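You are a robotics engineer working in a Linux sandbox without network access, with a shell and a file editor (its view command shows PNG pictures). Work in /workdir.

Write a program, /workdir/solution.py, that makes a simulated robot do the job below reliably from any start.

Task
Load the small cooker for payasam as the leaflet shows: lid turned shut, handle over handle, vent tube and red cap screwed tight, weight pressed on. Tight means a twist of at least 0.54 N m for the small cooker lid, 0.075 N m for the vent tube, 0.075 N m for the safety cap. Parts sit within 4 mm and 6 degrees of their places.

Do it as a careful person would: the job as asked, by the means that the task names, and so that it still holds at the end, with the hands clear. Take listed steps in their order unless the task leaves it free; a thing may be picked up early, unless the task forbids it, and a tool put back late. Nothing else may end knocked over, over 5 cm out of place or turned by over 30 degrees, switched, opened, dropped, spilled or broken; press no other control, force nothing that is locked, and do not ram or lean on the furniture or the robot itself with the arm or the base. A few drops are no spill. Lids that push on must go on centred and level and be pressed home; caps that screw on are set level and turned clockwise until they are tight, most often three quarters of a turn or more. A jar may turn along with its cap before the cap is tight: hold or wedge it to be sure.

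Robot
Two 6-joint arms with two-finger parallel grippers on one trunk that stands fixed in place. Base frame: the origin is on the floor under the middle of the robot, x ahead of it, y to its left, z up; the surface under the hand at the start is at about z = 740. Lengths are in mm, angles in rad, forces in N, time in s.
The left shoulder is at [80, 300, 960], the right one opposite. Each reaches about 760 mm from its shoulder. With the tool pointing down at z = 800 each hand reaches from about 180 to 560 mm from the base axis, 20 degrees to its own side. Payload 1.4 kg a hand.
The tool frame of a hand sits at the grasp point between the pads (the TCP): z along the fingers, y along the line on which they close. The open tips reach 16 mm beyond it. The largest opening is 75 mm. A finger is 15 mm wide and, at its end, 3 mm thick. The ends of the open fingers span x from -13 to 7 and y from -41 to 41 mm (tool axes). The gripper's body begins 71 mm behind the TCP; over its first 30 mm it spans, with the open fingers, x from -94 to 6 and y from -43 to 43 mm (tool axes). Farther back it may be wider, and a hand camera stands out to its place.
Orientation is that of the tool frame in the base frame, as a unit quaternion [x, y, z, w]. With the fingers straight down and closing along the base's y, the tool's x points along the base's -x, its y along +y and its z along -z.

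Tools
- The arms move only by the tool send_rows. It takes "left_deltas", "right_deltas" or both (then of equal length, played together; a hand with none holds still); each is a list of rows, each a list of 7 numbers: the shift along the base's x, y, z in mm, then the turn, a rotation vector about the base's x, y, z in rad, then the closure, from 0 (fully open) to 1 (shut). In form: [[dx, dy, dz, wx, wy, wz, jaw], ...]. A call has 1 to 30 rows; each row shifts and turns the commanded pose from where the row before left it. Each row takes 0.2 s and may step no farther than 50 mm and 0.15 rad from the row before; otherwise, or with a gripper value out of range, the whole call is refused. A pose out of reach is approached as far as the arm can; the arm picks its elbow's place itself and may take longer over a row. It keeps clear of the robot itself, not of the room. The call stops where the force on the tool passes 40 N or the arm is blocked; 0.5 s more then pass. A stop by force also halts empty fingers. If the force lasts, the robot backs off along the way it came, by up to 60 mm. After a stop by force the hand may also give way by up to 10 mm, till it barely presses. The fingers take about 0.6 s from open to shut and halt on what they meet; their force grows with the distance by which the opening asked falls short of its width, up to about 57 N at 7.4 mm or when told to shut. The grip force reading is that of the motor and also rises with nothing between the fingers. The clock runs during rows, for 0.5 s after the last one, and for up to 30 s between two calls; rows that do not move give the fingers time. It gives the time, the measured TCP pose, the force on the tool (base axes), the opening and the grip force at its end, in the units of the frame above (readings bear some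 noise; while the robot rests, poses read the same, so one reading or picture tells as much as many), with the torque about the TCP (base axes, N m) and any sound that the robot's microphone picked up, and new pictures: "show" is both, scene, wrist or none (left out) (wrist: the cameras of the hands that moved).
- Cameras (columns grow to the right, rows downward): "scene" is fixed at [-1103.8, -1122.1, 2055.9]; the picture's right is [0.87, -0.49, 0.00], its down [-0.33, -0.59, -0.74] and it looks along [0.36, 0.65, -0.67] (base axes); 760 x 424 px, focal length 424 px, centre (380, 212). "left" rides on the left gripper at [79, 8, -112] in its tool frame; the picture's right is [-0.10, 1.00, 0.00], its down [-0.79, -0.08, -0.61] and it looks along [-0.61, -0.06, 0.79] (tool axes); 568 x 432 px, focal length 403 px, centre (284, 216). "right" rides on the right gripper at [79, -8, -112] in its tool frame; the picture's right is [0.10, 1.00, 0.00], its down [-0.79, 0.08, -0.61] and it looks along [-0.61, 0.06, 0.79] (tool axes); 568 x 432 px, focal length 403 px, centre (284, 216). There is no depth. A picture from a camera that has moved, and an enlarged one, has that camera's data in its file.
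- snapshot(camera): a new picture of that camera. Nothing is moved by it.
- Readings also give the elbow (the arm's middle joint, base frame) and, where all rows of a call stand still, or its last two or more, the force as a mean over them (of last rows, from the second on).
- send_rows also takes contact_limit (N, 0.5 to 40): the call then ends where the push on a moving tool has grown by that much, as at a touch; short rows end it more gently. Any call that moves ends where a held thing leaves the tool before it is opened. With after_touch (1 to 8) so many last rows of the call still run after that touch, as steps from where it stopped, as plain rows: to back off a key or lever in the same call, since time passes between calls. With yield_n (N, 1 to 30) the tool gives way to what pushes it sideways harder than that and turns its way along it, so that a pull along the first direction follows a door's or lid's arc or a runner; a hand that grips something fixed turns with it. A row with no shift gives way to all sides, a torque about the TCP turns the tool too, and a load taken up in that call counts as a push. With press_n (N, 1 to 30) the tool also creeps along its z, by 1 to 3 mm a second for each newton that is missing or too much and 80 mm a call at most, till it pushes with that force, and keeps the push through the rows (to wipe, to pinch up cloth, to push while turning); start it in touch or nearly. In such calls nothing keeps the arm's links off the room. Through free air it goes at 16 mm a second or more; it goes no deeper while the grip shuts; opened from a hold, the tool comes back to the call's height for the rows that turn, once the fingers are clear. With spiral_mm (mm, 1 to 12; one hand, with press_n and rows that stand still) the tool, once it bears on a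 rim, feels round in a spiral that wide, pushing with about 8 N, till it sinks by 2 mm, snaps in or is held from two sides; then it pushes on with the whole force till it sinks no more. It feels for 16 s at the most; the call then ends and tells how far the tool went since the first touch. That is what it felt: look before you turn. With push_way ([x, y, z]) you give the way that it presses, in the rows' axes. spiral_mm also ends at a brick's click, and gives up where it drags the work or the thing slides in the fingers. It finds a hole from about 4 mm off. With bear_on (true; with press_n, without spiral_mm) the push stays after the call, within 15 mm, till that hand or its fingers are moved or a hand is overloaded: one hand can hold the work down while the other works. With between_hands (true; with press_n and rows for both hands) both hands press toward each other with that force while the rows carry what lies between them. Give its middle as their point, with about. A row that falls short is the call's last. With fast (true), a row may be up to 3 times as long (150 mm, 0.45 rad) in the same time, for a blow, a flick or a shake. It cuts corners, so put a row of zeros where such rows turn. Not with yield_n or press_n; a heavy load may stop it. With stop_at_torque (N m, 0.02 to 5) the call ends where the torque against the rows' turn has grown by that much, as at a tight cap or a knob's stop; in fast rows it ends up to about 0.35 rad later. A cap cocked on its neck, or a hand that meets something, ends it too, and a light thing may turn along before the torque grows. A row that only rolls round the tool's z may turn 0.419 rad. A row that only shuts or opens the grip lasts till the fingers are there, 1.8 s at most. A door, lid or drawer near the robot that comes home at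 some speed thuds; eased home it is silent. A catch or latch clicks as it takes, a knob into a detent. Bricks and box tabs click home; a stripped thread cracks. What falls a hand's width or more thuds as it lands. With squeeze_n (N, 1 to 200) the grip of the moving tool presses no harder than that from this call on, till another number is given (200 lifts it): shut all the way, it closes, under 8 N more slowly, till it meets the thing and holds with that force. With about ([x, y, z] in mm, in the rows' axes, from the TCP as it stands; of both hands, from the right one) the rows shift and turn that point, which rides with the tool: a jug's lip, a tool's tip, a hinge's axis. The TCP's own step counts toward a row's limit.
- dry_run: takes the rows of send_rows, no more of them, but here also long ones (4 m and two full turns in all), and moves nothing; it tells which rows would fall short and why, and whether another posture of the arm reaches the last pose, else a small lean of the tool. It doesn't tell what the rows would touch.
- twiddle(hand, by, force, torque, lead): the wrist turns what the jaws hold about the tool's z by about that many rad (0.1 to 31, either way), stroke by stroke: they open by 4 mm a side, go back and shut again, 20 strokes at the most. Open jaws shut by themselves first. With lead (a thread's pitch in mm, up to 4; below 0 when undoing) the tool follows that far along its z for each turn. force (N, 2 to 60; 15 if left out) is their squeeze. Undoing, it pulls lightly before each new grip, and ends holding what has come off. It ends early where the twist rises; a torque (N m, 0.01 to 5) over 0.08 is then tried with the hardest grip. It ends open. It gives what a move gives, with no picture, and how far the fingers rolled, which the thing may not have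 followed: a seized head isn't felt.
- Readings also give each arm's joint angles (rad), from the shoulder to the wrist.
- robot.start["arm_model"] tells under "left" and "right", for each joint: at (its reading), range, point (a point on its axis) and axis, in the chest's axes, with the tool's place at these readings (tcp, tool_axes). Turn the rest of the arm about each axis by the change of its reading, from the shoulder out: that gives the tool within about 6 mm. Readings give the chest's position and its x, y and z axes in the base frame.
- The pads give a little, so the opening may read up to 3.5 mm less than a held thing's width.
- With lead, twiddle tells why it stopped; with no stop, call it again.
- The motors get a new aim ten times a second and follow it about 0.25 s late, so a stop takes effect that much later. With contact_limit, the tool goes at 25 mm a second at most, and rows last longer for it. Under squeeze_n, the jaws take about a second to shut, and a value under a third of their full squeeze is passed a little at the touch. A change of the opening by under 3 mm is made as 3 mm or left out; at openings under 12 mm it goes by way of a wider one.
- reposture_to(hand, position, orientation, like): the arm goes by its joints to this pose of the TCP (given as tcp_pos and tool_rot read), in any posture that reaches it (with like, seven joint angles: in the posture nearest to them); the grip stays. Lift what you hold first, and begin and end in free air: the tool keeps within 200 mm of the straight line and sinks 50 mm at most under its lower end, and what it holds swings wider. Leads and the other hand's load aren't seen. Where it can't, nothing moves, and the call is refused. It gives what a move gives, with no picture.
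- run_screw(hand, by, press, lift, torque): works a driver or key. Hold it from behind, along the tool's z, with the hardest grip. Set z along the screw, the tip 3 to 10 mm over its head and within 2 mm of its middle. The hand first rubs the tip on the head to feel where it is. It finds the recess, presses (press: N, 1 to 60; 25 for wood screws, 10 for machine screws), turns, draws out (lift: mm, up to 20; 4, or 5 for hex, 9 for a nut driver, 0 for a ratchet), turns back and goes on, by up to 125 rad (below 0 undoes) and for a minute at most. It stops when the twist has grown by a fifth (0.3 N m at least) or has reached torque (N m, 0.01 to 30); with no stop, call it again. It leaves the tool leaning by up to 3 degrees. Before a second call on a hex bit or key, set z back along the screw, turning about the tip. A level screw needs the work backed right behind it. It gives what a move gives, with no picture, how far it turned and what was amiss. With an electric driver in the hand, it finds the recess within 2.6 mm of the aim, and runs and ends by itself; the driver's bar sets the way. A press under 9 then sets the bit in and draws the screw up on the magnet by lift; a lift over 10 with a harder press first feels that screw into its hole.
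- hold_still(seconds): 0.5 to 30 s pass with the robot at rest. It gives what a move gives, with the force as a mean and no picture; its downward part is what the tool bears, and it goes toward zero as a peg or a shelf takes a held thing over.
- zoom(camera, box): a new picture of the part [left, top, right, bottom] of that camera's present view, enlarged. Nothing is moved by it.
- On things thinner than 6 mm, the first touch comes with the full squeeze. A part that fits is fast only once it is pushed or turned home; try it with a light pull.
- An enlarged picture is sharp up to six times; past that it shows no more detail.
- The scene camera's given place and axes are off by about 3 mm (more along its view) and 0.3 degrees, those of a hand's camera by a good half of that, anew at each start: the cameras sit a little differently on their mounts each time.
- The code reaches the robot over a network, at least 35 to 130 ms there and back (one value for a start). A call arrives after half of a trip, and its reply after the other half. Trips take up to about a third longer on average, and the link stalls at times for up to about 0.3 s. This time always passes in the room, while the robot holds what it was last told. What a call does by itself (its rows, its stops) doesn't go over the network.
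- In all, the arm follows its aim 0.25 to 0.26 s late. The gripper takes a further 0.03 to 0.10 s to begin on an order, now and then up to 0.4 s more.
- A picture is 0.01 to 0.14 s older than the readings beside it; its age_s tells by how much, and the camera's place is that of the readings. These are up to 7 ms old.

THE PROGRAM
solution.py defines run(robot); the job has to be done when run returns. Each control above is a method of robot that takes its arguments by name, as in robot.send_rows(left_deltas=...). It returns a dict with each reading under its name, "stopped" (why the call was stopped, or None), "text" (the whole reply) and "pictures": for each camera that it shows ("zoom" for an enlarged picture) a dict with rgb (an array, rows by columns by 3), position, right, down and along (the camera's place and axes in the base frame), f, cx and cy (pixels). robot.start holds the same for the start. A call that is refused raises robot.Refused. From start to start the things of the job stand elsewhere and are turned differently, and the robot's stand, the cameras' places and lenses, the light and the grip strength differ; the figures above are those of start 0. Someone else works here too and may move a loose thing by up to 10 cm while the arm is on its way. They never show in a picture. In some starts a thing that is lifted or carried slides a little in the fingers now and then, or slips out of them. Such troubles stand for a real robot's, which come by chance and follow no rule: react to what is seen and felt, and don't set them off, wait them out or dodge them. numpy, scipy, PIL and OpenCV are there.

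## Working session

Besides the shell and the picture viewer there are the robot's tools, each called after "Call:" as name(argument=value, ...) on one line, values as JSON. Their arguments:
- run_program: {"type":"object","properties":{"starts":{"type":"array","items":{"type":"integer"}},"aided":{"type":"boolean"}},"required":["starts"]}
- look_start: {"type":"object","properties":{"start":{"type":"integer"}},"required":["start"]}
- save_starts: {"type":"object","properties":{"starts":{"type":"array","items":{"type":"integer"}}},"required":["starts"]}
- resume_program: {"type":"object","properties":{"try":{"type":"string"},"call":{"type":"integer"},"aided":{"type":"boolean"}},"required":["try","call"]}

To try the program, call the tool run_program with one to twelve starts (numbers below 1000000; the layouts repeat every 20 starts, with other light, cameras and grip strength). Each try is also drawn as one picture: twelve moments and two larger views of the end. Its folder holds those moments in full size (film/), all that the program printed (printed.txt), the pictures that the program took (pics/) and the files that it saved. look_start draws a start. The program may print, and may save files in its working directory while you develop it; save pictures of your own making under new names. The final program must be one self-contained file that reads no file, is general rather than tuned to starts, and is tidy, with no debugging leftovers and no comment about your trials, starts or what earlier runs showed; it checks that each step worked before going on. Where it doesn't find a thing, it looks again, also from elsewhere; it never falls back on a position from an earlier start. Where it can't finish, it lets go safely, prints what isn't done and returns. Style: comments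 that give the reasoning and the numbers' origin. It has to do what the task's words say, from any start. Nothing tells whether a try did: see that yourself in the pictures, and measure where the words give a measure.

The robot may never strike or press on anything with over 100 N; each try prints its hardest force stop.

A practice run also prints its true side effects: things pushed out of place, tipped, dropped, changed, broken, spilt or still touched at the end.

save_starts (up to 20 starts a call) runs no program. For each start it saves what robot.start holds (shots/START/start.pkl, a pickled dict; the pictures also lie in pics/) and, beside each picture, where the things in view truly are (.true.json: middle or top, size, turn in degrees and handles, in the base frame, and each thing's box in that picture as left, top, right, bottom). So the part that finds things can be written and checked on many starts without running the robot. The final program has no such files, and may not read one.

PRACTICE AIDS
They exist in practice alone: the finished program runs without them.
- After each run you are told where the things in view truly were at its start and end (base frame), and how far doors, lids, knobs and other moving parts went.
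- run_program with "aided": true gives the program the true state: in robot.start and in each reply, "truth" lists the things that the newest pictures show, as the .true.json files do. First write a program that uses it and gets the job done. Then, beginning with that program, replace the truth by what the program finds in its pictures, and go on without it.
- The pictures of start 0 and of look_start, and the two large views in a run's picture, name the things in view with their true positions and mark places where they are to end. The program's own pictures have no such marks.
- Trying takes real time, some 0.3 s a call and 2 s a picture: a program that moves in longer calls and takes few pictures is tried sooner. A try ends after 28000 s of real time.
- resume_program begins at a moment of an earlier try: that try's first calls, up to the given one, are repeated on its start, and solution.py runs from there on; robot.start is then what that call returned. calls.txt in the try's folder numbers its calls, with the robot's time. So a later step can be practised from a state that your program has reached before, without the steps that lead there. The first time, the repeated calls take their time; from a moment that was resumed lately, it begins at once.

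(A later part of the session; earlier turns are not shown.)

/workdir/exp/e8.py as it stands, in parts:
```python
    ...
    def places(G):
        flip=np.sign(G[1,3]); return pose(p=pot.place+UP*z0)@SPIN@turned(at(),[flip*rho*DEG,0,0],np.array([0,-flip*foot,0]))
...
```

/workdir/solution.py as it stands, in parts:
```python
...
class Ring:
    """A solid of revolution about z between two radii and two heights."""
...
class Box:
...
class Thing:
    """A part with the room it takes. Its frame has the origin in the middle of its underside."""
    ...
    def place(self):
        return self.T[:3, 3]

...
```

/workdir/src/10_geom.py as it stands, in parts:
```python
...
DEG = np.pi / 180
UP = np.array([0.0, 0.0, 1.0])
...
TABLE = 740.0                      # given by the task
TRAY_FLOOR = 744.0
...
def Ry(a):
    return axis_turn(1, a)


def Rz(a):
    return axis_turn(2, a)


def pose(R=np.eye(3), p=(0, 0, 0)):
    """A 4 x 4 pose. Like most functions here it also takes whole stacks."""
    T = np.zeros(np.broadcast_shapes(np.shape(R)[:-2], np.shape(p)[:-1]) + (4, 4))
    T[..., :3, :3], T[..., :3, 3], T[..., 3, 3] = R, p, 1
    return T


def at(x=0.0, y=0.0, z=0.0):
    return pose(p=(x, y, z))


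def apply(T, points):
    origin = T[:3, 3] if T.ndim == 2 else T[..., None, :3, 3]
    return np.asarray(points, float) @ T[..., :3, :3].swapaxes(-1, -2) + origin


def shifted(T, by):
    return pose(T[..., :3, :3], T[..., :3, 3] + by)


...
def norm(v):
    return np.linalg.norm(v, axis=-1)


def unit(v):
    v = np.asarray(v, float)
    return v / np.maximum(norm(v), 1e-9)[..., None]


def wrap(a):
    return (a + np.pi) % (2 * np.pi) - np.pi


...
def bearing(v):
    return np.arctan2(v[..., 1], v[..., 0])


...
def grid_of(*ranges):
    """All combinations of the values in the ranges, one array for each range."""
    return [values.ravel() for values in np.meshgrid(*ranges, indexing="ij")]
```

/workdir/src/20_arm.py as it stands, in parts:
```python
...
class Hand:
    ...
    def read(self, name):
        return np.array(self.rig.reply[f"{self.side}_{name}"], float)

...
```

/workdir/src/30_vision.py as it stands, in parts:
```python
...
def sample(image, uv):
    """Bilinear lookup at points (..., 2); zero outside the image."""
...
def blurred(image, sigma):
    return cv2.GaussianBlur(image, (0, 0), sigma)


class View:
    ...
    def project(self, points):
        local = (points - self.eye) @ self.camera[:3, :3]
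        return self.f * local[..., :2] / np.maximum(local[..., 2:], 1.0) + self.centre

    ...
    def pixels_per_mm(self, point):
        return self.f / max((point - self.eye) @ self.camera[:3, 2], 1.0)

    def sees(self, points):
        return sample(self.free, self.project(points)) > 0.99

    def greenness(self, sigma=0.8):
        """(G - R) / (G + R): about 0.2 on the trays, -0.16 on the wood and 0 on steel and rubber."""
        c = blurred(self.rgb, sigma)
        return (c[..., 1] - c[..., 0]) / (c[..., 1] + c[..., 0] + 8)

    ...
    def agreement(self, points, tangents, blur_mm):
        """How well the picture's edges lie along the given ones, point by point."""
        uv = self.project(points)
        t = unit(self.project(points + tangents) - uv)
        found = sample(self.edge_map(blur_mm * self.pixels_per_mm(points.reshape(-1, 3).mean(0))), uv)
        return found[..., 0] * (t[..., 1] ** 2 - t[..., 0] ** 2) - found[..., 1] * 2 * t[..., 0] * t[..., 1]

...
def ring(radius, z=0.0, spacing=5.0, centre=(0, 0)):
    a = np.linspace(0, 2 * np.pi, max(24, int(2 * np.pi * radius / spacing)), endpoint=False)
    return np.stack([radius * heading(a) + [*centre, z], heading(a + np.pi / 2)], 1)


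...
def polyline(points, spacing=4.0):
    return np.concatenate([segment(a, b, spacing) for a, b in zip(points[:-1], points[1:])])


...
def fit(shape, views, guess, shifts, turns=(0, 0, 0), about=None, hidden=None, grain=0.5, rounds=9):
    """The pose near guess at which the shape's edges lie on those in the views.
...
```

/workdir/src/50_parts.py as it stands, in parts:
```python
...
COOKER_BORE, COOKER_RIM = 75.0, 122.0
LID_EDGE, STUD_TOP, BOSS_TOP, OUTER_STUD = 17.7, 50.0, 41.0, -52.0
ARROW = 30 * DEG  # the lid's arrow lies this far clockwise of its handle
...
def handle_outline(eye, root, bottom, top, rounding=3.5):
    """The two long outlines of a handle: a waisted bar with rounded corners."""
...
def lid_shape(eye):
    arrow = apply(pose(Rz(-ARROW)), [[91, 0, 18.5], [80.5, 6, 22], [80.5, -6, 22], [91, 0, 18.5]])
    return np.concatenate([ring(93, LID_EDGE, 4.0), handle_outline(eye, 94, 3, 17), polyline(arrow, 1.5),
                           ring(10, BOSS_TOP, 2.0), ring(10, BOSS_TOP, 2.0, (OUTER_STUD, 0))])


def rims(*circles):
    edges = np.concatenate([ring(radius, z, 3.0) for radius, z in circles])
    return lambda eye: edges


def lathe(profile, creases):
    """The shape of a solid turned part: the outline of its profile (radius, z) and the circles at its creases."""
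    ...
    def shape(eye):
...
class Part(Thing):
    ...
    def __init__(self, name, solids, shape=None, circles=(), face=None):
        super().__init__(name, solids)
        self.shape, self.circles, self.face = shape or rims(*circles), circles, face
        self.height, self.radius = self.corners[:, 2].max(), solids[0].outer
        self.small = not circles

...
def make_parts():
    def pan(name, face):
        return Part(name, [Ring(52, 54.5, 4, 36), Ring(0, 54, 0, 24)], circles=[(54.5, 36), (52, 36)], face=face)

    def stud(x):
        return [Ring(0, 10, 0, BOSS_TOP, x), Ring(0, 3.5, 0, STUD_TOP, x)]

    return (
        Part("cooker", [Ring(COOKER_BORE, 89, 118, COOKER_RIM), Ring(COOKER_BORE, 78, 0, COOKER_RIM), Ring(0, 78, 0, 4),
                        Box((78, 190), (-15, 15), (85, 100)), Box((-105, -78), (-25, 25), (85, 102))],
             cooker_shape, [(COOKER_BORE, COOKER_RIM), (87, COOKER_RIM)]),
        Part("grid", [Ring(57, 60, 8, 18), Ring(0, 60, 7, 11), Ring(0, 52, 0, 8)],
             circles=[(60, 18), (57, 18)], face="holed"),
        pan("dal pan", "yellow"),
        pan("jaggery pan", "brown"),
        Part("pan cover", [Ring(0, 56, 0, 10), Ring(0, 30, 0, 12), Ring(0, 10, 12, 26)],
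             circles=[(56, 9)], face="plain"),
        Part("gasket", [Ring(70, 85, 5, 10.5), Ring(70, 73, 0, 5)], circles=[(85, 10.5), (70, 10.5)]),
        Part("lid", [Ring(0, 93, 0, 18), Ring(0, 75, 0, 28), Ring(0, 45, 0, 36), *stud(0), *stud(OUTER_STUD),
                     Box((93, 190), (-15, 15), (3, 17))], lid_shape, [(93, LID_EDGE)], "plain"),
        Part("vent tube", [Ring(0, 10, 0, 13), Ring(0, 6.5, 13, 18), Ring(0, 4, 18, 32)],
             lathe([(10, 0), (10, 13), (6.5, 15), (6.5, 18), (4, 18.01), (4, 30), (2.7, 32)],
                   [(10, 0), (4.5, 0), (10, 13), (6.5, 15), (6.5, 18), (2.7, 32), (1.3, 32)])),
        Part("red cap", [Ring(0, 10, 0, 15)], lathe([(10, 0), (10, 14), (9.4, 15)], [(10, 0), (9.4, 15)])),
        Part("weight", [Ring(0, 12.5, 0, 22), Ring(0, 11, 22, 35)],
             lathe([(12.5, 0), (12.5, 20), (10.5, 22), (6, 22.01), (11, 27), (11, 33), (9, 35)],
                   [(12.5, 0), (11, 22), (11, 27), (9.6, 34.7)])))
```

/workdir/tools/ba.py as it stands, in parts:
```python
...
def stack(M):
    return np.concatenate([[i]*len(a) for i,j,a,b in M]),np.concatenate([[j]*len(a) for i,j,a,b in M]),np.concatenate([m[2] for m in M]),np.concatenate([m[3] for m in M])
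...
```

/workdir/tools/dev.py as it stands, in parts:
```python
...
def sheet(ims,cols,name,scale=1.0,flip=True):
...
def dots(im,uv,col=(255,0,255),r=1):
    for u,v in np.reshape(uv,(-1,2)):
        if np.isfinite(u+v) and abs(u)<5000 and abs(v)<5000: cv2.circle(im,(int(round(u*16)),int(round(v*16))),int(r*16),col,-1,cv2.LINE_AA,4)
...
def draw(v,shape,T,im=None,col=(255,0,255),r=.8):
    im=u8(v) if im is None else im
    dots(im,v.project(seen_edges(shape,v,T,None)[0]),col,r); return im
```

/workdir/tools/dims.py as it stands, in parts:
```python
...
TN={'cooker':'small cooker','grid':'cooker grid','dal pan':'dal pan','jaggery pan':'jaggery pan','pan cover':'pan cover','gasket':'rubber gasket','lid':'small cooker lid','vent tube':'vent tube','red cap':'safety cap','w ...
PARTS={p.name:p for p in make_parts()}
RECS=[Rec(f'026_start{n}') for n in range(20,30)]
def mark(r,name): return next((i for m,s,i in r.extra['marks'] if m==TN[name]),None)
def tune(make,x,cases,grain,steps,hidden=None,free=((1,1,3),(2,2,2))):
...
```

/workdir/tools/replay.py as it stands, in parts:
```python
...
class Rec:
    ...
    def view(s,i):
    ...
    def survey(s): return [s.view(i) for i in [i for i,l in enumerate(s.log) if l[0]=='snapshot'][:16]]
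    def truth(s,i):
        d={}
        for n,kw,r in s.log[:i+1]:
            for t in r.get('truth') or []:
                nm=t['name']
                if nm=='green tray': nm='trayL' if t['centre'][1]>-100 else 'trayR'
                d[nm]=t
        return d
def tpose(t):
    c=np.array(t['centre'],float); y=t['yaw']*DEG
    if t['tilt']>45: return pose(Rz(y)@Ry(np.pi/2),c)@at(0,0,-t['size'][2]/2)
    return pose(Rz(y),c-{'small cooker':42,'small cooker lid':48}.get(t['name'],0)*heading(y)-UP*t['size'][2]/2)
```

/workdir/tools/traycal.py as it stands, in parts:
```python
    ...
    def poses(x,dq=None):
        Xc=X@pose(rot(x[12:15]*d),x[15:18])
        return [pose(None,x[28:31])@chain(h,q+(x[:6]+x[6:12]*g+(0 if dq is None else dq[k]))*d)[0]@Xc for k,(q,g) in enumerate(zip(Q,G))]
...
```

View /workdir/pics/a.png

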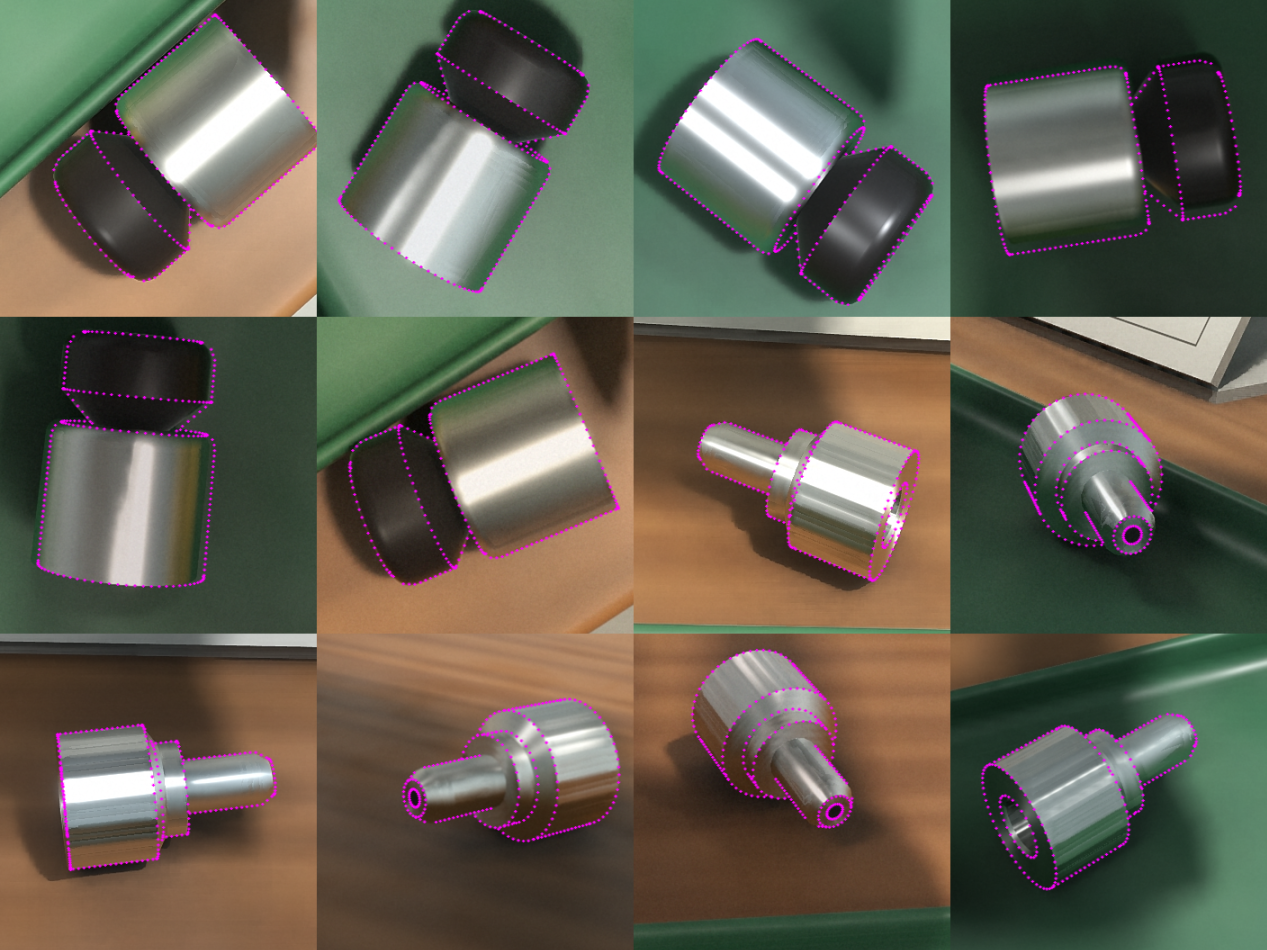

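```bash
cd /workdir && cat > /tmp/a.py <<'E'
import sys; sys.path.insert(0,'/workdir/tools')
from dims import *
import inspect
def run(nm,mk,zoom=0,grain=.5,steps=[(-1,-.5,.5,1),(-.4,-.2,.2,.4)],free=((1,1,3),(.5,.5,1))):
    cases=[]
    for r in RECS:
        i=mark(r,nm)
        if i is None: continue
        v=r.view(i+zoom); T=tpose(r.truth(i)[TN[nm]]); f=fit(mk(),[v],T,(3,3,4),(.5,.5,1),grain=grain); cases.append([v,f.T,T,f.support])
    x={k:p.default for k,p in inspect.signature(mk).parameters.items()}
    if x: x=tune(mk,x,cases,grain,steps,free=free)
    print(nm,'z',np.array([c[1][2,3]-c[2][2,3] for c in cases]),'sup',np.array([c[3] for c in cases]))
    return cases,mk(**x)
def lid(a0=91,z0=18.5,a1=80.5,w=6,z1=22,br=10,bz=41,sx=-52,b2=10,sr=3.5):
    arrow=apply(pose(Rz(-ARROW)),[[a0,0,z0],[a1,w,z1],[a1,-w,z1],[a0,0,z0]])
    e=np.concatenate([ring(93,17.7,6),polyline(arrow,1.),ring(br,bz,1.5),ring(b2,bz,1.5,(sx,0)),ring(sr,50,1),ring(sr,50,1,(sx,0))])
    return lambda eye: np.concatenate([e,handle_outline(eye,94,3,17)])
def cover(kr=10,kz=25): return rims((56,9),(kr,kz))
def cap(r=9.2): return lathe([(10,0),(10,14),(r,15)],[(10,0),(r,15)])
def gask(ri=70,zi=10.5,r2=70): return rims((85,10.5),(ri,zi),(r2,0))
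ims=[]
for nm in ('cooker','grid','dal pan','jaggery pan'): c,sh=run(nm,lambda:PARTS[nm].shape)
for nm,mk in (('lid',lid),('pan cover',cover),('gasket',gask)):
    c,sh=run(nm,mk); ims+=[draw(k[0],sh,k[1],cv2.resize(u8(k[0]),None,fx=1,fy=1),r=.6)[:330,84:-84] for k in c[:3]]
c,sh=run('red cap',cap,1,.2,[(-.2,-.1,.1,.2)])
sheet(ims[:3],3,'a',1.2)
E
time python3 /tmp/a.py
```

```text
cooker z [ 0.52 -1.99 -0.07  1.18  1.18  3.17  1.57 -0.    1.24 -1.07] sup [0.59 0.51 0.7  0.55 0.89 0.61 0.85 0.45 0.49 0.64]
grid z [2.82 3.14 1.63 3.15 6.18 0.38 4.84 1.1  4.39 7.97] sup [0.85 0.82 0.93 0.73 0.68 0.63 0.68 0.95 0.63 0.31]
dal pan z [-1.3  -1.76 -1.01  0.23  0.33 -0.29 -0.51 -2.59 -1.74 -1.71] sup [0.81 0.76 0.84 0.54 0.32 0.71 0.51 0.62 0.73 0.78]
jaggery pan z [-1.53 -2.14  0.15  0.19  1.51 -0.95 -0.02 -1.24 -0.49 -1.9 ] sup [0.79 0.66 0.7  0.49 0.34 0.62 0.27 0.54 0.71 0.54]
0.491 {'a0': 92, 'z0': 17.5, 'a1': 81.0, 'w': 6.5, 'z1': 21, 'br': 10, 'bz': 42, 'sx': -52, 'b2': 10.5, 'sr': 4.0}
0.557 {'a0': 92.4, 'z0': 17.3, 'a1': 81.0, 'w': 6.9, 'z1': 20.8, 'br': 10.4, 'bz': 41.6, 'sx': -52, 'b2': 10.5, 'sr': 4.0}
lid z [ 1.01  1.16 -0.76  3.35  2.41  0.02  0.34 -0.38  1.2  -0.56] sup [0.56 0.53 0.58 0.47 0.4  0.54 0.56 0.58 0.54 0.49]
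0.774 {'kr': 10, 'kz': 24}
0.786 {'kr': 9.8, 'kz': 23.6}
pan cover z [5.28 5.75 2.14 5.47 7.94 2.81 4.39 2.4  5.98 4.27] sup [0.88 0.87 0.87 0.91 0.77 0.91 0.91 0.88 0.87 0.92]
0.744 {'ri': 70, 'zi': 11.0, 'r2': 70}
0.767 {'ri': 70, 'zi': 11.0, 'r2': 70.2}
gasket z [0.67 4.44 2.17 1.62 4.18 2.19 5.25 3.06 1.89 3.19] sup [0.91 0.73 0.93 0.92 0.83 0.92 0.88 0.69 0.94 0.97]
0.661 {'r': 9.1}
red cap z [-1.56 -3.86  0.52 -0.06  0.07  0.39  1.42  0.09  0.57 -0.36] sup [0.23 0.47 0.75 0.74 0.86 0.78 0.79 0.72 0.62 0.75]
real	0m28.061s
user	0m27.985s
sys	0m0.284s
```

View /workdir/pics/a.png

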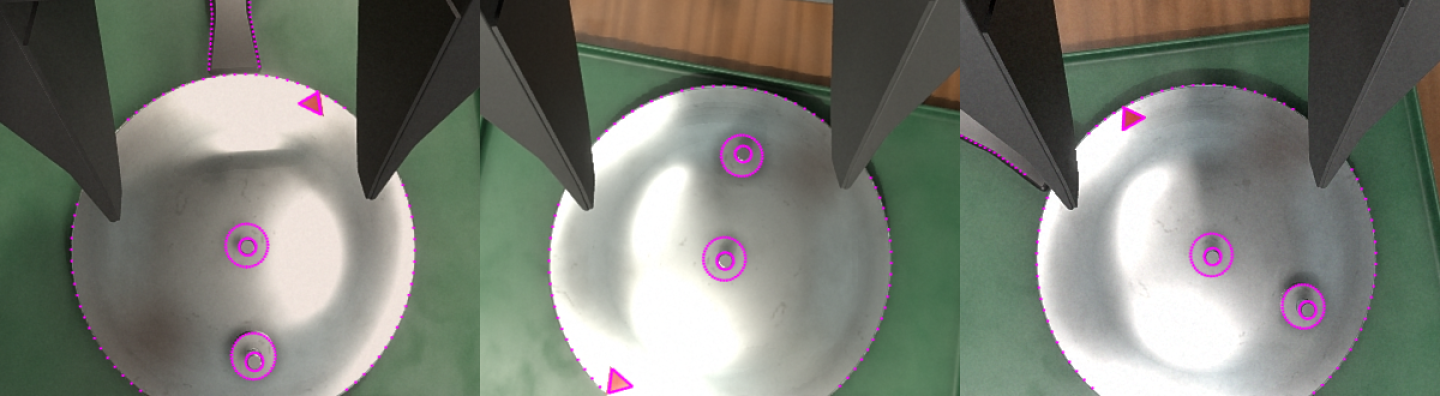

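```bash
cd /workdir && python3 - <<'E'
s=open('src/50_parts.py').read()
s=s.replace("[[91, 0, 18.5], [80.5, 6, 22], [80.5, -6, 22], [91, 0, 18.5]]","[[92.4, 0, 17.7], [81, 6.9, 20.8], [81, -6.9, 20.8], [92.4, 0, 17.7]]")
s=s.replace("ring(10, BOSS_TOP, 2.0), ring(10, BOSS_TOP, 2.0, (OUTER_STUD, 0))])","*(ring(radius, z, 2.0, (x, 0)) for x in (0, OUTER_STUD)\n                             for radius, z in ((10.5, BOSS_TOP), (4, STUD_TOP)))])")
s=s.replace("17.7, 50.0, 41.0, -52.0","17.7, 50.0, 41.5, -52.0").replace("Ring(0, 3.5, 0, STUD_TOP, x)","Ring(0, 4, 0, STUD_TOP, x)")
s=s.replace("""lathe([(10, 0), (10, 13), (6.5, 15), (6.5, 18), (4, 18.01), (4, 30), (2.7, 32)],
                   [(10, 0), (4.5, 0), (10, 13), (6.5, 15), (6.5, 18), (2.7, 32), (1.3, 32)])""","""lathe([(10, 0), (10, 13), (7, 14.2), (7, 18), (4, 18.01), (4, 30), (2.7, 32)],
                   [(10, 0), (5, 0), (10, 13), (7, 14.2), (7, 18), (2.7, 32), (1.3, 32)])""").replace("Ring(0, 6.5, 13, 18)","Ring(0, 7, 13, 18)")
s=s.replace("(9.4, 15)","(9.1, 15)")
s=s.replace("""lathe([(12.5, 0), (12.5, 20), (10.5, 22), (6, 22.01), (11, 27), (11, 33), (9, 35)],
                   [(12.5, 0), (11, 22), (11, 27), (9.6, 34.7)])""","""lathe([(12.5, 0), (12.5, 19.3), (12, 20.5), (10.8, 21), (6.3, 21.01), (11.4, 26), (11.4, 32.3), (10.6, 34.1),
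                    (8.8, 34.9)], [(12.5, 0), (11.2, 21), (11.4, 26), (9.2, 34.9)])""").replace("Ring(0, 12.5, 0, 22), Ring(0, 11, 22, 35)","Ring(0, 12.5, 0, 21), Ring(0, 11.4, 21, 35)")
s=s.replace("circles=[(56, 9)], face","rims((56, 9), (9.8, 23.6)), [(56, 9)], face")
open('src/50_parts.py','w').write(s)
E
cat > /tmp/a.py <<'E'
import sys; sys.path.insert(0,'/workdir/tools')
from dims import *
res={}
for r in RECS:
    V=r.survey(); tr=r.truth(38)
    for nm,p in PARTS.items():
        if p.small or TN[nm] not in tr: continue
        T=tpose(tr[TN[nm]]); T[2,3]=740 if nm=='cooker' else 744
        ok=[v for v in V if v.sees(apply(T,ring(*p.circles[0])[:,0])).mean()>.7 and norm(v.eye-T[:3,3])<520]
        F=[fit(p.shape,[v],T,(3,3,6),(.3,.3,1)) for v in ok]
        z=[f.place[2]-T[2,3] for f in F if f.support>.5]
        zz=fit(p.shape,ok,T,(3,3,6),(.3,.3,1)).place[2]-T[2,3] if len(ok)>2 else np.nan
        if z: res.setdefault(nm,[]).append((np.median(z),zz,np.median([v.eye[2] for v in ok])-T[2,3]-p.circles[0][1]))
for k,v in res.items(): v=np.array(v); print(k,'single',v[:,0],np.median(v[:,0]).round(2),'multi',np.nanmedian(v[:,1]).round(2),'h',v[:,2].mean().round())
E
time python3 /tmp/a.py
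```

```text
cooker single [-1.17  2.37] 0.6 multi nan h 231.0
grid single [ 4.78  1.2   1.47  5.17  1.69  3.4  -0.52  3.72  3.09] 3.09 multi nan h 327.0
dal pan single [-3.17 -5.98 -3.81 -2.76 -2.18 -2.26 -1.99 -4.67 -3.65 -3.64] -3.4 multi -0.98 h 315.0
jaggery pan single [-5.93 -6.24 -4.84 -3.08 -4.25 -4.73 -2.21 -2.91] -4.49 multi -3.7 h 318.0
pan cover single [6.24 6.69 3.99 1.88 9.38 4.64 7.21 0.47 4.63 5.04] 4.84 multi 3.07 h 344.0
gasket single [-0.47  0.83 -2.18  0.68 -1.22  1.91  0.81] 0.68 multi nan h 336.0
lid single [ 2.05  1.9   0.95  0.11  2.77  0.59  1.95 -0.15  3.03  1.07] 1.48 multi 0.15 h 330.0/tmp/a.py:14: RuntimeWarning: All-NaN slice encountered
  for k,v in res.items(): v=np.array(v); print(k,'single',v[:,0],np.median(v[:,0]).round(2),'multi',np.nanmedian(v[:,1]).round(2),'h',v[:,2].mean().round())

real	0m11.996s
user	0m11.870s
sys	0m0.393s
```

```bash
cd /workdir && python3 - <<'E'
s=open('src/50_parts.py').read()
s=s.replace("[(54.5, 36), (52, 36)]","[(53.9, 36), (51.4, 36)]").replace("[(60, 18), (57, 18)]","[(60.5, 18), (57.5, 18)]").replace("rims((56, 9), (9.8, 23.6)), [(56, 9)]","rims((56.7, 9), (9.9, 23.6)), [(56.7, 9)]").replace("(9.1, 15)","(9, 15)")
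s=s.replace("circles=[(85, 10.5), (70, 10.5)])","rims((85.1, 10.5), (70.1, 10.5), (70.3, 0)),\n             [(85, 10.5), (70, 10.5)])").replace("ring(93, LID_EDGE, 4.0)","ring(93.2, LID_EDGE, 4.0)")
open('src/50_parts.py','w').write(s)
E
cat > src/55_finding.py <<'E'


# ---------------------------------------------------------------- finding things from above

CELL = 2.0
MAP = np.stack(np.meshgrid(np.arange(120, 900, CELL), np.arange(-860, 640, CELL), 0, indexing="ij"), -1)[:, :, 0]
SPIN = pose(Rz(np.arange(0, 360, 10) * DEG))


def peaks(score, count, apart):
    """Places on the map of the highest local maxima, with their scores."""
    size = int(apart / CELL) | 1
    i, j = np.nonzero((score == cv2.dilate(score, np.ones((size, size)))) & (score > 0))
    return [(MAP[i[k], j[k]], score[i[k], j[k]]) for k in np.argsort(-score[i, j])[:count]]


def circle_score(views, radii, z):
    """For each place on the map, how well level circles round it at the height z lie on edges."""
    along, seen = np.zeros(MAP.shape[:2] + (2,), np.float32), np.zeros(MAP.shape[:2], np.float32)
    for view in views:
        uv = view.project(MAP + UP * z)
        free = cv2.erode(sample(view.free, uv), np.ones((3, 3))) * (norm(MAP + UP * z - view.eye) < 650)
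        root = np.sqrt(sample(blurred(view.rgb, 1.0), uv) + 4)
        gx, gy = cv2.Scharr(root, -1, 0, 1) / 32, cv2.Scharr(root, -1, 1, 0) / 32
        xx, yy, xy = (gx * gx).sum(2), (gy * gy).sum(2), (gx * gy).sum(2)
        along += np.dstack([xx - yy, 2 * xy]) * (free / (xx + yy + 0.6))[..., None]
        seen += free
    span = np.arange(-100, 101, CELL)
    x, y = np.meshgrid(span, span, indexing="ij")
    band = sum(np.exp(-((np.hypot(x, y) - radius) / 2) ** 2) for radius in radii)
    band, twice = band / band.sum(), 2 * np.arctan2(y, x)
    total = cv2.filter2D(along[..., 0], -1, band * np.cos(twice)) + cv2.filter2D(along[..., 1], -1, band * np.sin(twice))
    return total / (cv2.filter2D(seen, -1, band) + 0.3)


def face_of(view, centre):
    """What a round thing's face looks like: "yellow", "brown", "holed", "plain" or None."""
    points = centre + np.concatenate([ring(radius, 0, 2.0)[:, 0] for radius in range(16, 38, 3)])
    colours = sample(blurred(view.rgb, 0.8), view.project(points[view.sees(points)]))
    if len(colours) < 60:
        return None
    red, green, blue = np.median(colours, 0) + 1
    if blue < 0.62 * red:
        return "yellow" if green > 0.7 * red else "brown"
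    if green > 1.25 * red:
        return None
    light = colours.sum(1)
    return "holed" if (light < 0.55 * cv2.blur(light[None], (15, 1))[0]).mean() > 0.02 else "plain"


def best_of_poses(shape, view, poses, blur_mm):
    """The poses in the order of how well the shape's edges then lie on the picture's."""
    eyes = np.round(apply(inv(poses), view.eye[None])[:, 0] / 30) * 30  # the outline hardly changes within 30 mm
    score = np.zeros(len(poses))
    for eye in np.unique(eyes, axis=0):
        edges, these = shape(eye), (eyes == eye).all(1)
        points = apply(poses[these], edges[:, 0])
        agree = view.agreement(points, edges[:, 1] @ poses[these, :3, :3].swapaxes(1, 2), blur_mm)
        score[these] = agree.mean(1)
    return poses[np.argsort(-score)]


def find_large(part, views, bottom):
    """A rough pose of a round part whose underside is at the height bottom, or None."""
    radius, z = part.circles[0]
    for place, score in peaks(circle_score(views, [r for r, _ in part.circles], bottom + z), 8, 40):
        T = pose(p=place + UP * bottom)
        outline = apply(T, part.shape(UP * 300)[:, 0])
        view = max(views, key=lambda v: v.sees(outline).mean() - norm(v.eye - T[:3, 3]) / 1000)
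        if score < 0.08 or (part.face and face_of(view, place + UP * (bottom + z - 6)) != part.face):
            continue
        if part.handled:
            T = max((best_of_poses(part.shape, v, T @ pose(Rz(np.arange(0, 360, 1.5) * DEG)), 2.0)[0], v) for v in [view])[0]
        found = fit(part.shape, [view], T, (3, 3, 4), (0.3, 0.3, 2))
        if found.support > 0.3:
            return found
    return None
E
cat > /tmp/a.py <<'E'
import sys; sys.path.insert(0,'/workdir/tools')
from dims import *
for p in PARTS.values(): p.handled=p.name in('lid','cooker')
for r in RECS:
    V=r.survey(); tr=r.truth(38); s=''; t0=time.time()
    for nm,p in PARTS.items():
        if p.small: continue
        T=tpose(tr[TN[nm]]); b=740 if nm=='cooker' else 744
        pk=peaks(circle_score(V,[x for x,_ in p.circles],b+p.circles[0][1]),8,40); k=int(np.argmin([norm(a[:2]-T[:2,3]) for a,_ in pk]))
        f=find_large(p,V,b)
        s+=f' | {nm[:3]} #{k} {pk[k][1]:.2f}/{pk[1 if k==0 else 0][1]:.2f} '+('None' if f is None else f'{norm(f.place[:2]-T[:2,3]):.0f} {f.support:.2f}'+(f' y{wrap(bearing(f.T[:3,0])-bearing(T[:3,0]))/DEG:.0f}' if p.handled else ''))
    print(s,round(time.time()-t0))
E
time python3 /tmp/a.py
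```

```text
 | coo #0 0.42/0.18 3 0.75 y-125 | gri #0 0.50/0.49 3 0.67 | dal #0 0.73/0.60 3 0.81 | jag #1 0.60/0.73 4 0.86 | pan #0 0.74/0.55 3 0.92 | gas #0 0.57/0.25 5 0.75 | lid #0 0.73/0.39 2 0.65 y-1 8
 | coo #0 0.31/0.14 1 0.58 y93 | gri #0 0.56/0.39 None | dal #0 0.67/0.50 4 0.74 | jag #1 0.50/0.67 2 0.88 | pan #0 0.68/0.49 3 0.90 | gas #0 0.51/0.26 6 0.80 | lid #0 0.69/0.33 1 0.73 y-1 8
 | coo #0 0.44/0.15 3 0.95 y0 | gri #0 0.51/0.42 4 0.92 | dal #0 0.68/0.53 2 0.79 | jag #1 0.53/0.68 2 0.84 | pan #0 0.73/0.54 3 0.90 | gas #0 0.56/0.20 3 0.77 | lid #0 0.69/0.35 1 0.72 y-0 8
 | coo #0 0.43/0.15 1 0.88 y1 | gri #0 0.57/0.46 None | dal #0 0.66/0.47 1 0.59 | jag #1 0.47/0.66 1 0.53 | pan #0 0.74/0.50 3 0.91 | gas #0 0.57/0.21 2 0.71 | lid #0 0.71/0.28 2 0.74 y-0 8
 | coo #0 0.31/0.15 1 0.36 y113 | gri #0 0.48/0.39 1 0.64 | dal #0 0.66/0.49 3 0.53 | jag #1 0.49/0.66 1 0.47 | pan #0 0.71/0.48 1 0.88 | gas #0 0.47/0.24 4 0.65 | lid #0 0.67/0.34 2 0.71 y-0 8
 | coo #0 0.52/0.16 1 0.77 y-2 | gri #0 0.46/0.38 2 0.38 | dal #0 0.64/0.52 3 0.73 | jag #1 0.52/0.64 2 0.81 | pan #0 0.69/0.50 1 0.80 | gas #0 0.52/0.20 5 0.80 | lid #0 0.69/0.34 3 0.72 y-0 8
 | coo #0 0.37/0.15 2 0.70 y13 | gri #0 0.51/0.42 3 0.77 | dal #0 0.69/0.52 2 0.58 | jag #1 0.52/0.69 2 0.53 | pan #0 0.67/0.52 2 0.89 | gas #0 0.51/0.23 3 0.68 | lid #0 0.71/0.36 0 0.72 y-0 9
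 | coo #0 0.36/0.14 1 0.38 y101 | gri #0 0.51/0.42 3 0.94 | dal #0 0.66/0.48 1 0.83 | jag #1 0.48/0.66 1 0.52 | pan #0 0.75/0.48 2 0.92 | gas #0 0.51/0.20 1 0.79 | lid #0 0.64/0.37 1 0.73 y0 9
 | coo #0 0.28/0.13 0 0.39 y111 | gri #0 0.46/0.45 None | dal #0 0.63/0.51 1 0.74 | jag #1 0.51/0.63 0 0.93 | pan #0 0.73/0.47 2 0.87 | gas #0 0.54/0.21 2 0.79 | lid #0 0.67/0.31 3 0.58 y-1 9
 | coo #0 0.40/0.14 1 0.71 y59 | gri #0 0.51/0.42 None | dal #0 0.69/0.55 2 0.84 | jag #1 0.55/0.69 2 0.75 | pan #0 0.73/0.52 1 0.89 | gas #0 0.50/0.23 3 0.77 | lid #0 0.73/0.36 2 0.75 y0 8
real	1m23.970s
user	1m27.603s
sys	0m1.806s
```

```bash
cd /workdir && cat > /tmp/a.py <<'E'
import sys; sys.path.insert(0,'/workdir/tools')
from dims import *
def stat(view,centre):
    points = centre + np.concatenate([ring(radius, 0, 2.0)[:, 0] for radius in range(20, 47, 3)])
    uv=view.project(points[view.sees(points)])
    if len(uv)<250: return None
    c=sample(view.rgb,uv); r,g,b=np.median(c,0)+1
    grey=view.rgb.sum(2); k=view.pixels_per_mm(centre)
    d=sample(blurred(grey,1.2*k),uv)/(sample(blurred(grey,4*k),uv)+10)
    return b/r,g/r,np.percentile(d,90)-np.percentile(d,10),k
res={}
for r in RECS:
    V=r.survey(); tr=r.truth(38)
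    for nm in('grid','pan cover','lid','dal pan','jaggery pan'):
        p=PARTS[nm]; T=tpose(tr[TN[nm]]); c=apply(T,UP*(p.circles[0][1]-6))
        for v in V+[r.view(mark(r,nm))]:
            s=stat(v,c)
            if s and s[3]>.8 and norm(v.eye-c)<480: res.setdefault(nm,[]).append(s)
for k,v in res.items(): print(k,len(v),'\n',np.percentile(v,[0,5,50,95,100],axis=0).T[:3])
E
time python3 /tmp/a.py
```

```text
grid 22 
 [[0.84 0.86 0.94 1.1  1.11]
 [0.94 0.95 0.99 1.07 1.08]
 [0.27 0.28 0.35 0.44 0.48]]
pan cover 38 
 [[0.85 0.86 0.95 1.08 1.09]
 [0.94 0.97 0.99 1.07 1.08]
 [0.   0.03 0.06 0.11 0.13]]
lid 39 
 [[0.86 0.87 0.96 1.11 1.13]
 [0.95 0.95 1.   1.07 1.09]
 [0.03 0.03 0.05 0.08 0.08]]
dal pan 61 
 [[0.22 0.25 0.3  0.41 0.42]
 [0.75 0.76 0.8  0.85 0.91]
 [0.05 0.07 0.1  0.15 0.22]]
jaggery pan 41 
 [[0.32 0.36 0.42 0.47 0.48]
 [0.58 0.59 0.63 0.67 0.67]
 [0.12 0.13 0.16 0.24 0.25]]
real	0m3.688s
user	0m3.489s
sys	0m0.341s
```

```bash
cd /workdir && python3 - <<'E'
s=open('src/55_finding.py').read()
s=s[:s.index('def face_of')]+'''def face_of(view, centre):
    """What a round thing's face looks like: "yellow", "brown", "holed", "plain" or None."""
    points = centre + np.concatenate([ring(radius, 0, 2.0)[:, 0] for radius in range(20, 47, 3)])
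    uv = view.project(points[view.sees(points)])
    if len(uv) < 100:
        return None
    red, green, blue = np.median(sample(view.rgb, uv), 0) + 1
    if blue < 0.65 * red:  # green lies 0.7 of the way from blue to red in dal, 0.35 in jaggery
        return "yellow" if green - blue > 0.53 * (red - blue) else "brown"
    if green > 1.25 * red:
        return None
    # The grid's holes make the brightness vary by 0.3 or more; plain steel stays under 0.15.
    grey, scale = view.rgb.sum(2), view.pixels_per_mm(centre)
    detail = sample(blurred(grey, 1.2 * scale), uv) / (sample(blurred(grey, 4 * scale), uv) + 10)
    return "holed" if np.ptp(np.percentile(detail, (10, 90))) > 0.2 else "plain"


def best_of(edges, poses, views, blur_mm):
    """The one of the poses at which the edges lie best on those in the views, and its score."""
    points, tangents = apply(poses, edges[:, 0]), edges[:, 1] @ poses[:, :3, :3].swapaxes(1, 2)
    score = sum(view.agreement(points, tangents, blur_mm).mean(1) for view in views)
    return poses[score.argmax()], score.max()


def find_large(part, views, bottom):
    """A rough fit of a round part whose underside is at the height bottom, or None."""
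    z = bottom + part.circles[0][1]
    for place, score in peaks(circle_score(views, [radius for radius, _ in part.circles], z), 8, 40):
        T = pose(p=place + UP * bottom)
        if part.handled:
            edges = part.shape(UP * 300)
            T, _ = best_of(edges[norm(edges[:, 0, :2]) > 95], T @ pose(Rz(np.arange(0, 360, 1.5) * DEG)), views, 2.0)
        outline = apply(T, part.shape(UP * 300)[:, 0])
        view = max(views, key=lambda v: v.sees(outline).mean() - norm(v.eye - T[:3, 3]) / 1000)
        if score > 0.08 and (not part.face or face_of(view, place + UP * (z - 6)) == part.face):
            found = fit(part.shape, [view], T, (3, 3, 4), (0.3, 0.3, 1.5))
            if found.support > 0.3:
                return found
    return None


def find_small(part, view, near, floor):
    """The fit of a small part that stands or lies within some 12 mm of the place near."""
    shifts = np.stack(grid_of(np.arange(-14, 15, 2.0), np.arange(-14, 15, 2.0), 0), 1)
    lying = pose(p=near * [1, 1, 0] + UP * (floor + part.radius)) @ SPIN @ pose(Ry(np.pi / 2)) @ at(z=-part.height / 2)
    guesses = [best_of(part.shape(apply(inv(T), view.eye))[::2], shifted(T, shifts), [view], 1.0)
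               for T in [at(near[0], near[1], floor), *lying]]
    guesses.sort(key=lambda guess: -guess[1])
    return max((fit(part.shape, [view], T, (1.5, 1.5, 4), (2, 2, 5), apply(T, UP * part.height / 2), grain=0.25)
                for T, _ in guesses[:4]), key=lambda found: found.support)


def colour_map(views, z, known):
    """For each place on the map the share of the views that show it as tray or wood, as grey and as red.

    What the known things cover in a view is left out. Places that no view shows have no shares.
    """
    votes, seen = np.zeros(MAP.shape[:2] + (3,), np.float32), np.zeros(MAP.shape[:2] + (1,), np.float32)
    for view in views:
        free = view.free.copy()
        for thing in known:
            for solid in thing.solids:
                corners = apply(thing.T, solid.corners())
                if ((corners - view.eye) @ view.camera[:3, 2]).min() > 20:
                    hull = cv2.convexHull(np.round(view.project(corners)).astype(np.int32))
                    cv2.fillPoly(free, [hull], 0)
                    cv2.polylines(free, [hull], True, 0, 7)
        # Where a tray borders on wood the colours blend to grey; such thin lines don't count.
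        green = view.greenness()
        grey = cv2.morphologyEx((np.abs(green) < 0.08).astype(np.uint8), cv2.MORPH_OPEN, np.ones((3, 3))) > 0
        red = green < -0.4
        uv, rays = view.project(MAP + UP * z), MAP + UP * z - view.eye
        weight = (sample(free, uv) * (rays[..., 2] / norm(rays)) ** 4)[..., None]  # steep views count most
        votes += weight * sample(np.dstack([~grey & ~red, grey, red]).astype(np.float32), uv)
        seen += weight
    return np.moveaxis(votes / (seen + 0.01), -1, 0)


def largest(mask):
    """The places on the map that make up the largest patch of a mask."""
    _, labels, stats, _ = cv2.connectedComponentsWithStats(mask.astype(np.uint8))
    return MAP[labels == 1 + stats[1:, cv2.CC_STAT_AREA].argmax()] if len(stats) > 1 else np.zeros((0, 3))


def hull_of(places):
    return cv2.convexHull(places[:, :2].astype(np.float32))[:, 0].astype(float)


def inside(hull, points):
    """How far points lie inside a convex outline that runs counterclockwise."""
    along = unit(np.roll(hull, -1, 0) - hull)
    away = points[..., None, :2] - hull
    return (along[:, 0] * away[..., 1] - along[:, 1] * away[..., 0]).min(-1)


def table_and_leaflet(views, known):
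    """The table top's outline, and the leaflet as an obstacle (None where none is seen)."""
    bare, grey, _ = colour_map(views, TABLE, known)
    top = hull_of(largest(cv2.morphologyEx((bare > 0.6).astype(np.uint8), cv2.MORPH_OPEN, np.ones((5, 5)))))
    paper = largest(cv2.morphologyEx(((grey > 0.6) & (inside(top, MAP) > 10)).astype(np.uint8), cv2.MORPH_OPEN, np.ones((9, 9))))
    if len(paper) * CELL ** 2 < 5000:
        return top, None
    # Its foot is the longest side that faces the robot; it leans back from there by 36 degrees.
    hull = cv2.approxPolyDP(hull_of(paper).astype(np.float32), 4, True)[:, 0].astype(float)
    sides = np.roll(hull, -1, 0) - hull
    k = sides[:, 1].argmin()
    T = pose(Rz(bearing(sides[k]) + np.pi / 2), [*hull[k], TABLE])
    across = apply(inv(T), paper)[:, 1]
    return top, Thing("leaflet", [Box((0, 60), (across.min(), across.max()), (0, 330))], T @ pose(Ry(36 * DEG)))


def specks(views, known, top):
    """Places of small red and of small grey patches on the table, the clearest first."""
    _, grey, red = colour_map(views, TRAY_FLOOR + 8, known)
    on_table = inside(top, MAP) > 8
    lists = []
    for share in red, grey:
        score = (blurred(share, 3) - 2 * blurred(share, 14)) * on_table  # the leaflet is grey, too, but wide
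        lists.append([(place + UP * (TRAY_FLOOR + 8),value) for place, value in peaks(score, 6, 40) if value > 0.08])
    return lists
'''
open('src/55_finding.py','w').write(s)
s=open('src/50_parts.py').read()
s=s.replace("self.small = not circles","self.small, self.handled = not circles, self.corners[:, 0].max() > 100")
open('src/50_parts.py','w').write(s)
E
cat > /tmp/a.py <<'E'
import sys; sys.path.insert(0,'/workdir/tools')
from dims import *
ims=[]
for r in RECS:
    V=r.survey(); tr=r.truth(38); s=''; t0=time.time(); known=[]
    for nm,p in PARTS.items():
        if p.small: continue
        T=tpose(tr[TN[nm]]); b=740 if nm=='cooker' else 744
        f=find_large(p,V,b)
        s+=f'|{nm[:3]} '+('None' if f is None else f'{norm(f.place[:2]-T[:2,3]):.0f} {f.support:.1f}'+(f' y{wrap(bearing(f.T[:3,0])-bearing(T[:3,0]))/DEG:.0f}' if p.handled else ''))
        p.T=f.T; known.append(p)
    t1=time.time(); top,leaf=table_and_leaflet(V,known); S=specks(V,known,top)
    print(s,round(t1-t0),round(time.time()-t1))
    nms=('vent tube','weight','red cap'); C=np.array([tr[TN[n]]['centre'] for n in nms])
    print('    ',[[ (nms[norm(C-p).argmin()][0] if norm(C-p).min()<25 else str(p[:2]))+f' {norm((C-p)[:,:2]).min():.0f} {v:.2f}' for p,v in L] for L in S], leaf.place, round(leaf.yaw/DEG), tr['cooker leaflet']['yaw']+90 if 'cooker leaflet' in tr else '')
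    im=np.ascontiguousarray((np.moveaxis(colour_map(V,752,known)[[2,0,1]],0,-1)*255).astype(np.uint8))
    px=lambda P:np.round((P[:,:2]-MAP[0,0,:2])/2).astype(np.int32)[:,::-1]
    cv2.polylines(im,[px(top)],True,(255,255,0),1); dots(im,px(apply(leaf.T,leaf.corners[(leaf.corners[:,2]==0)&(leaf.corners[:,0]==0)])),(255,255,255),2); ims.append(im)
sheet(ims[:6],2,'a',.9)
E
time python3 /tmp/a.py
```

```text
|coo 2 0.7 y0|gri 3 0.7|dal 3 0.8|jag 4 0.9|pan 3 0.9|gas 5 0.8|lid 2 0.7 y-1 7 2
     [['r 3 0.61'], ['v 11 0.35', '[776. 420.] 789 0.24', '[332. -26.] 388 0.23', '[238. -16.] 445 0.22', '[ 806. -640.] 387 0.21', '[400.  86.] 455 0.21']] [620.  20. 740.] -3 -3.0
|coo 4 0.7 y-4|gri 6 0.7|dal 4 0.8|jag 2 0.9|pan 3 0.9|gas 6 0.8|lid 2 0.7 y-0 6 2
     [['r 4 0.60'], ['v 3 0.60', 'w 4 0.58', '[848. 418.] 900 0.23', '[380. -26.] 424 0.19']] [708.   8. 740.] 0 2.0
|coo 3 1.0 y0|gri 4 0.9|dal 2 0.8|jag 2 0.8|pan 3 0.9|gas 3 0.8|lid 1 0.7 y-0 6 2
     [['r 3 0.61'], ['w 7 0.59', '[ 314. -644.] 148 0.43', 'v 9 0.34', '[860. 466.] 840 0.28', '[ 504. -242.] 148 0.25', '[340. -26.] 399 0.14']] [654.  -4. 740.] 0 0.0
|coo 1 0.9 y1|gri 3 0.3|dal 1 0.6|jag 1 0.5|pan 3 0.9|gas 2 0.7|lid 2 0.6 y0 6 2
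     [['r 1 0.57'], ['v 13 0.60', 'w 7 0.59', '[888. 522.] 930 0.32', '[678. 618.] 974 0.18', '[810. 522.] 906 0.09', '[ 352. -620.] 240 0.09']] [662. 150. 740.] -1 -2.0
|coo 2 0.6 y0|gri 0 0.7|dal 3 0.5|jag 1 0.5|pan 1 0.9|gas 4 0.6|lid 3 0.7 y-1 6 2
     [['r 1 0.60'], ['w 11 0.58', 'v 4 0.55', '[ 358. -700.] 242 0.33', '[846. 422.] 867 0.24', '[336. -20.] 425 0.18', '[ 326. -612.] 169 0.16']] [670.  30. 740.] 14 14.0
|coo 1 0.8 y-1|gri 3 0.3|dal 3 0.7|jag 2 0.8|pan 1 0.8|gas 5 0.8|lid 3 0.7 y-0 6 2
     [['r 4 0.61'], ['w 8 0.60', 'v 10 0.58', '[384.   4.] 438 0.38', '[ 316. -650.] 158 0.32', '[850. 474.] 924 0.32', '[ 394. -648.] 173 0.19']] [674. 158. 740.] -5 -4.0
|coo 2 0.8 y-1|gri 3 0.8|dal 2 0.6|jag 2 0.5|pan 2 0.9|gas 3 0.7|lid 2 0.7 y0 6 2
     [['r 1 0.61'], ['v 7 0.54', 'w 14 0.46', '[304.  32.] 489 0.28', '[ 302. -606.] 151 0.26', '[822. 420.] 904 0.26', '[ 504. -450.] 63 0.25']] [662.  62. 740.] -2 -3.0
|coo 1 0.8 y1|gri 3 0.9|dal 1 0.8|jag 1 0.5|pan 2 0.9|gas 1 0.8|lid 2 0.7 y1 6 2
     [['r 3 0.60'], ['v 3 0.60', 'w 9 0.59', '[888. 466.] 913 0.36', '[834. 136.] 585 0.27', '[734. 574.] 985 0.22', '[678. 628.] 1033 0.21']] [716.  46. 740.] -1 -1.0
|coo 2 0.7 y0|gri 4 0.6|dal 1 0.7|jag 0 0.9|pan 2 0.9|gas 2 0.8|lid 2 0.6 y-0 6 2
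     [['r 4 0.61'], ['v 5 0.59', 'w 5 0.37', '[888. 466.] 985 0.27', '[ 362. -652.] 117 0.21', '[328.  28.] 359 0.10', '[414. -10.] 337 0.10']] [704.  82. 740.] 3 4.0
|coo 1 0.7 y0|gri 1 0.6|dal 2 0.8|jag 2 0.8|pan 1 0.9|gas 3 0.8|lid 2 0.7 y0 6 2
     [['r 2 0.63'], ['w 9 0.60', 'v 10 0.58', '[ 318. -698.] 229 0.40', '[ 362. -690.] 211 0.32', '[806. 426.] 877 0.18']] [642.  94. 740.] 3 3.0
real	1m30.522s
user	1m33.381s
sys	0m1.199s
```

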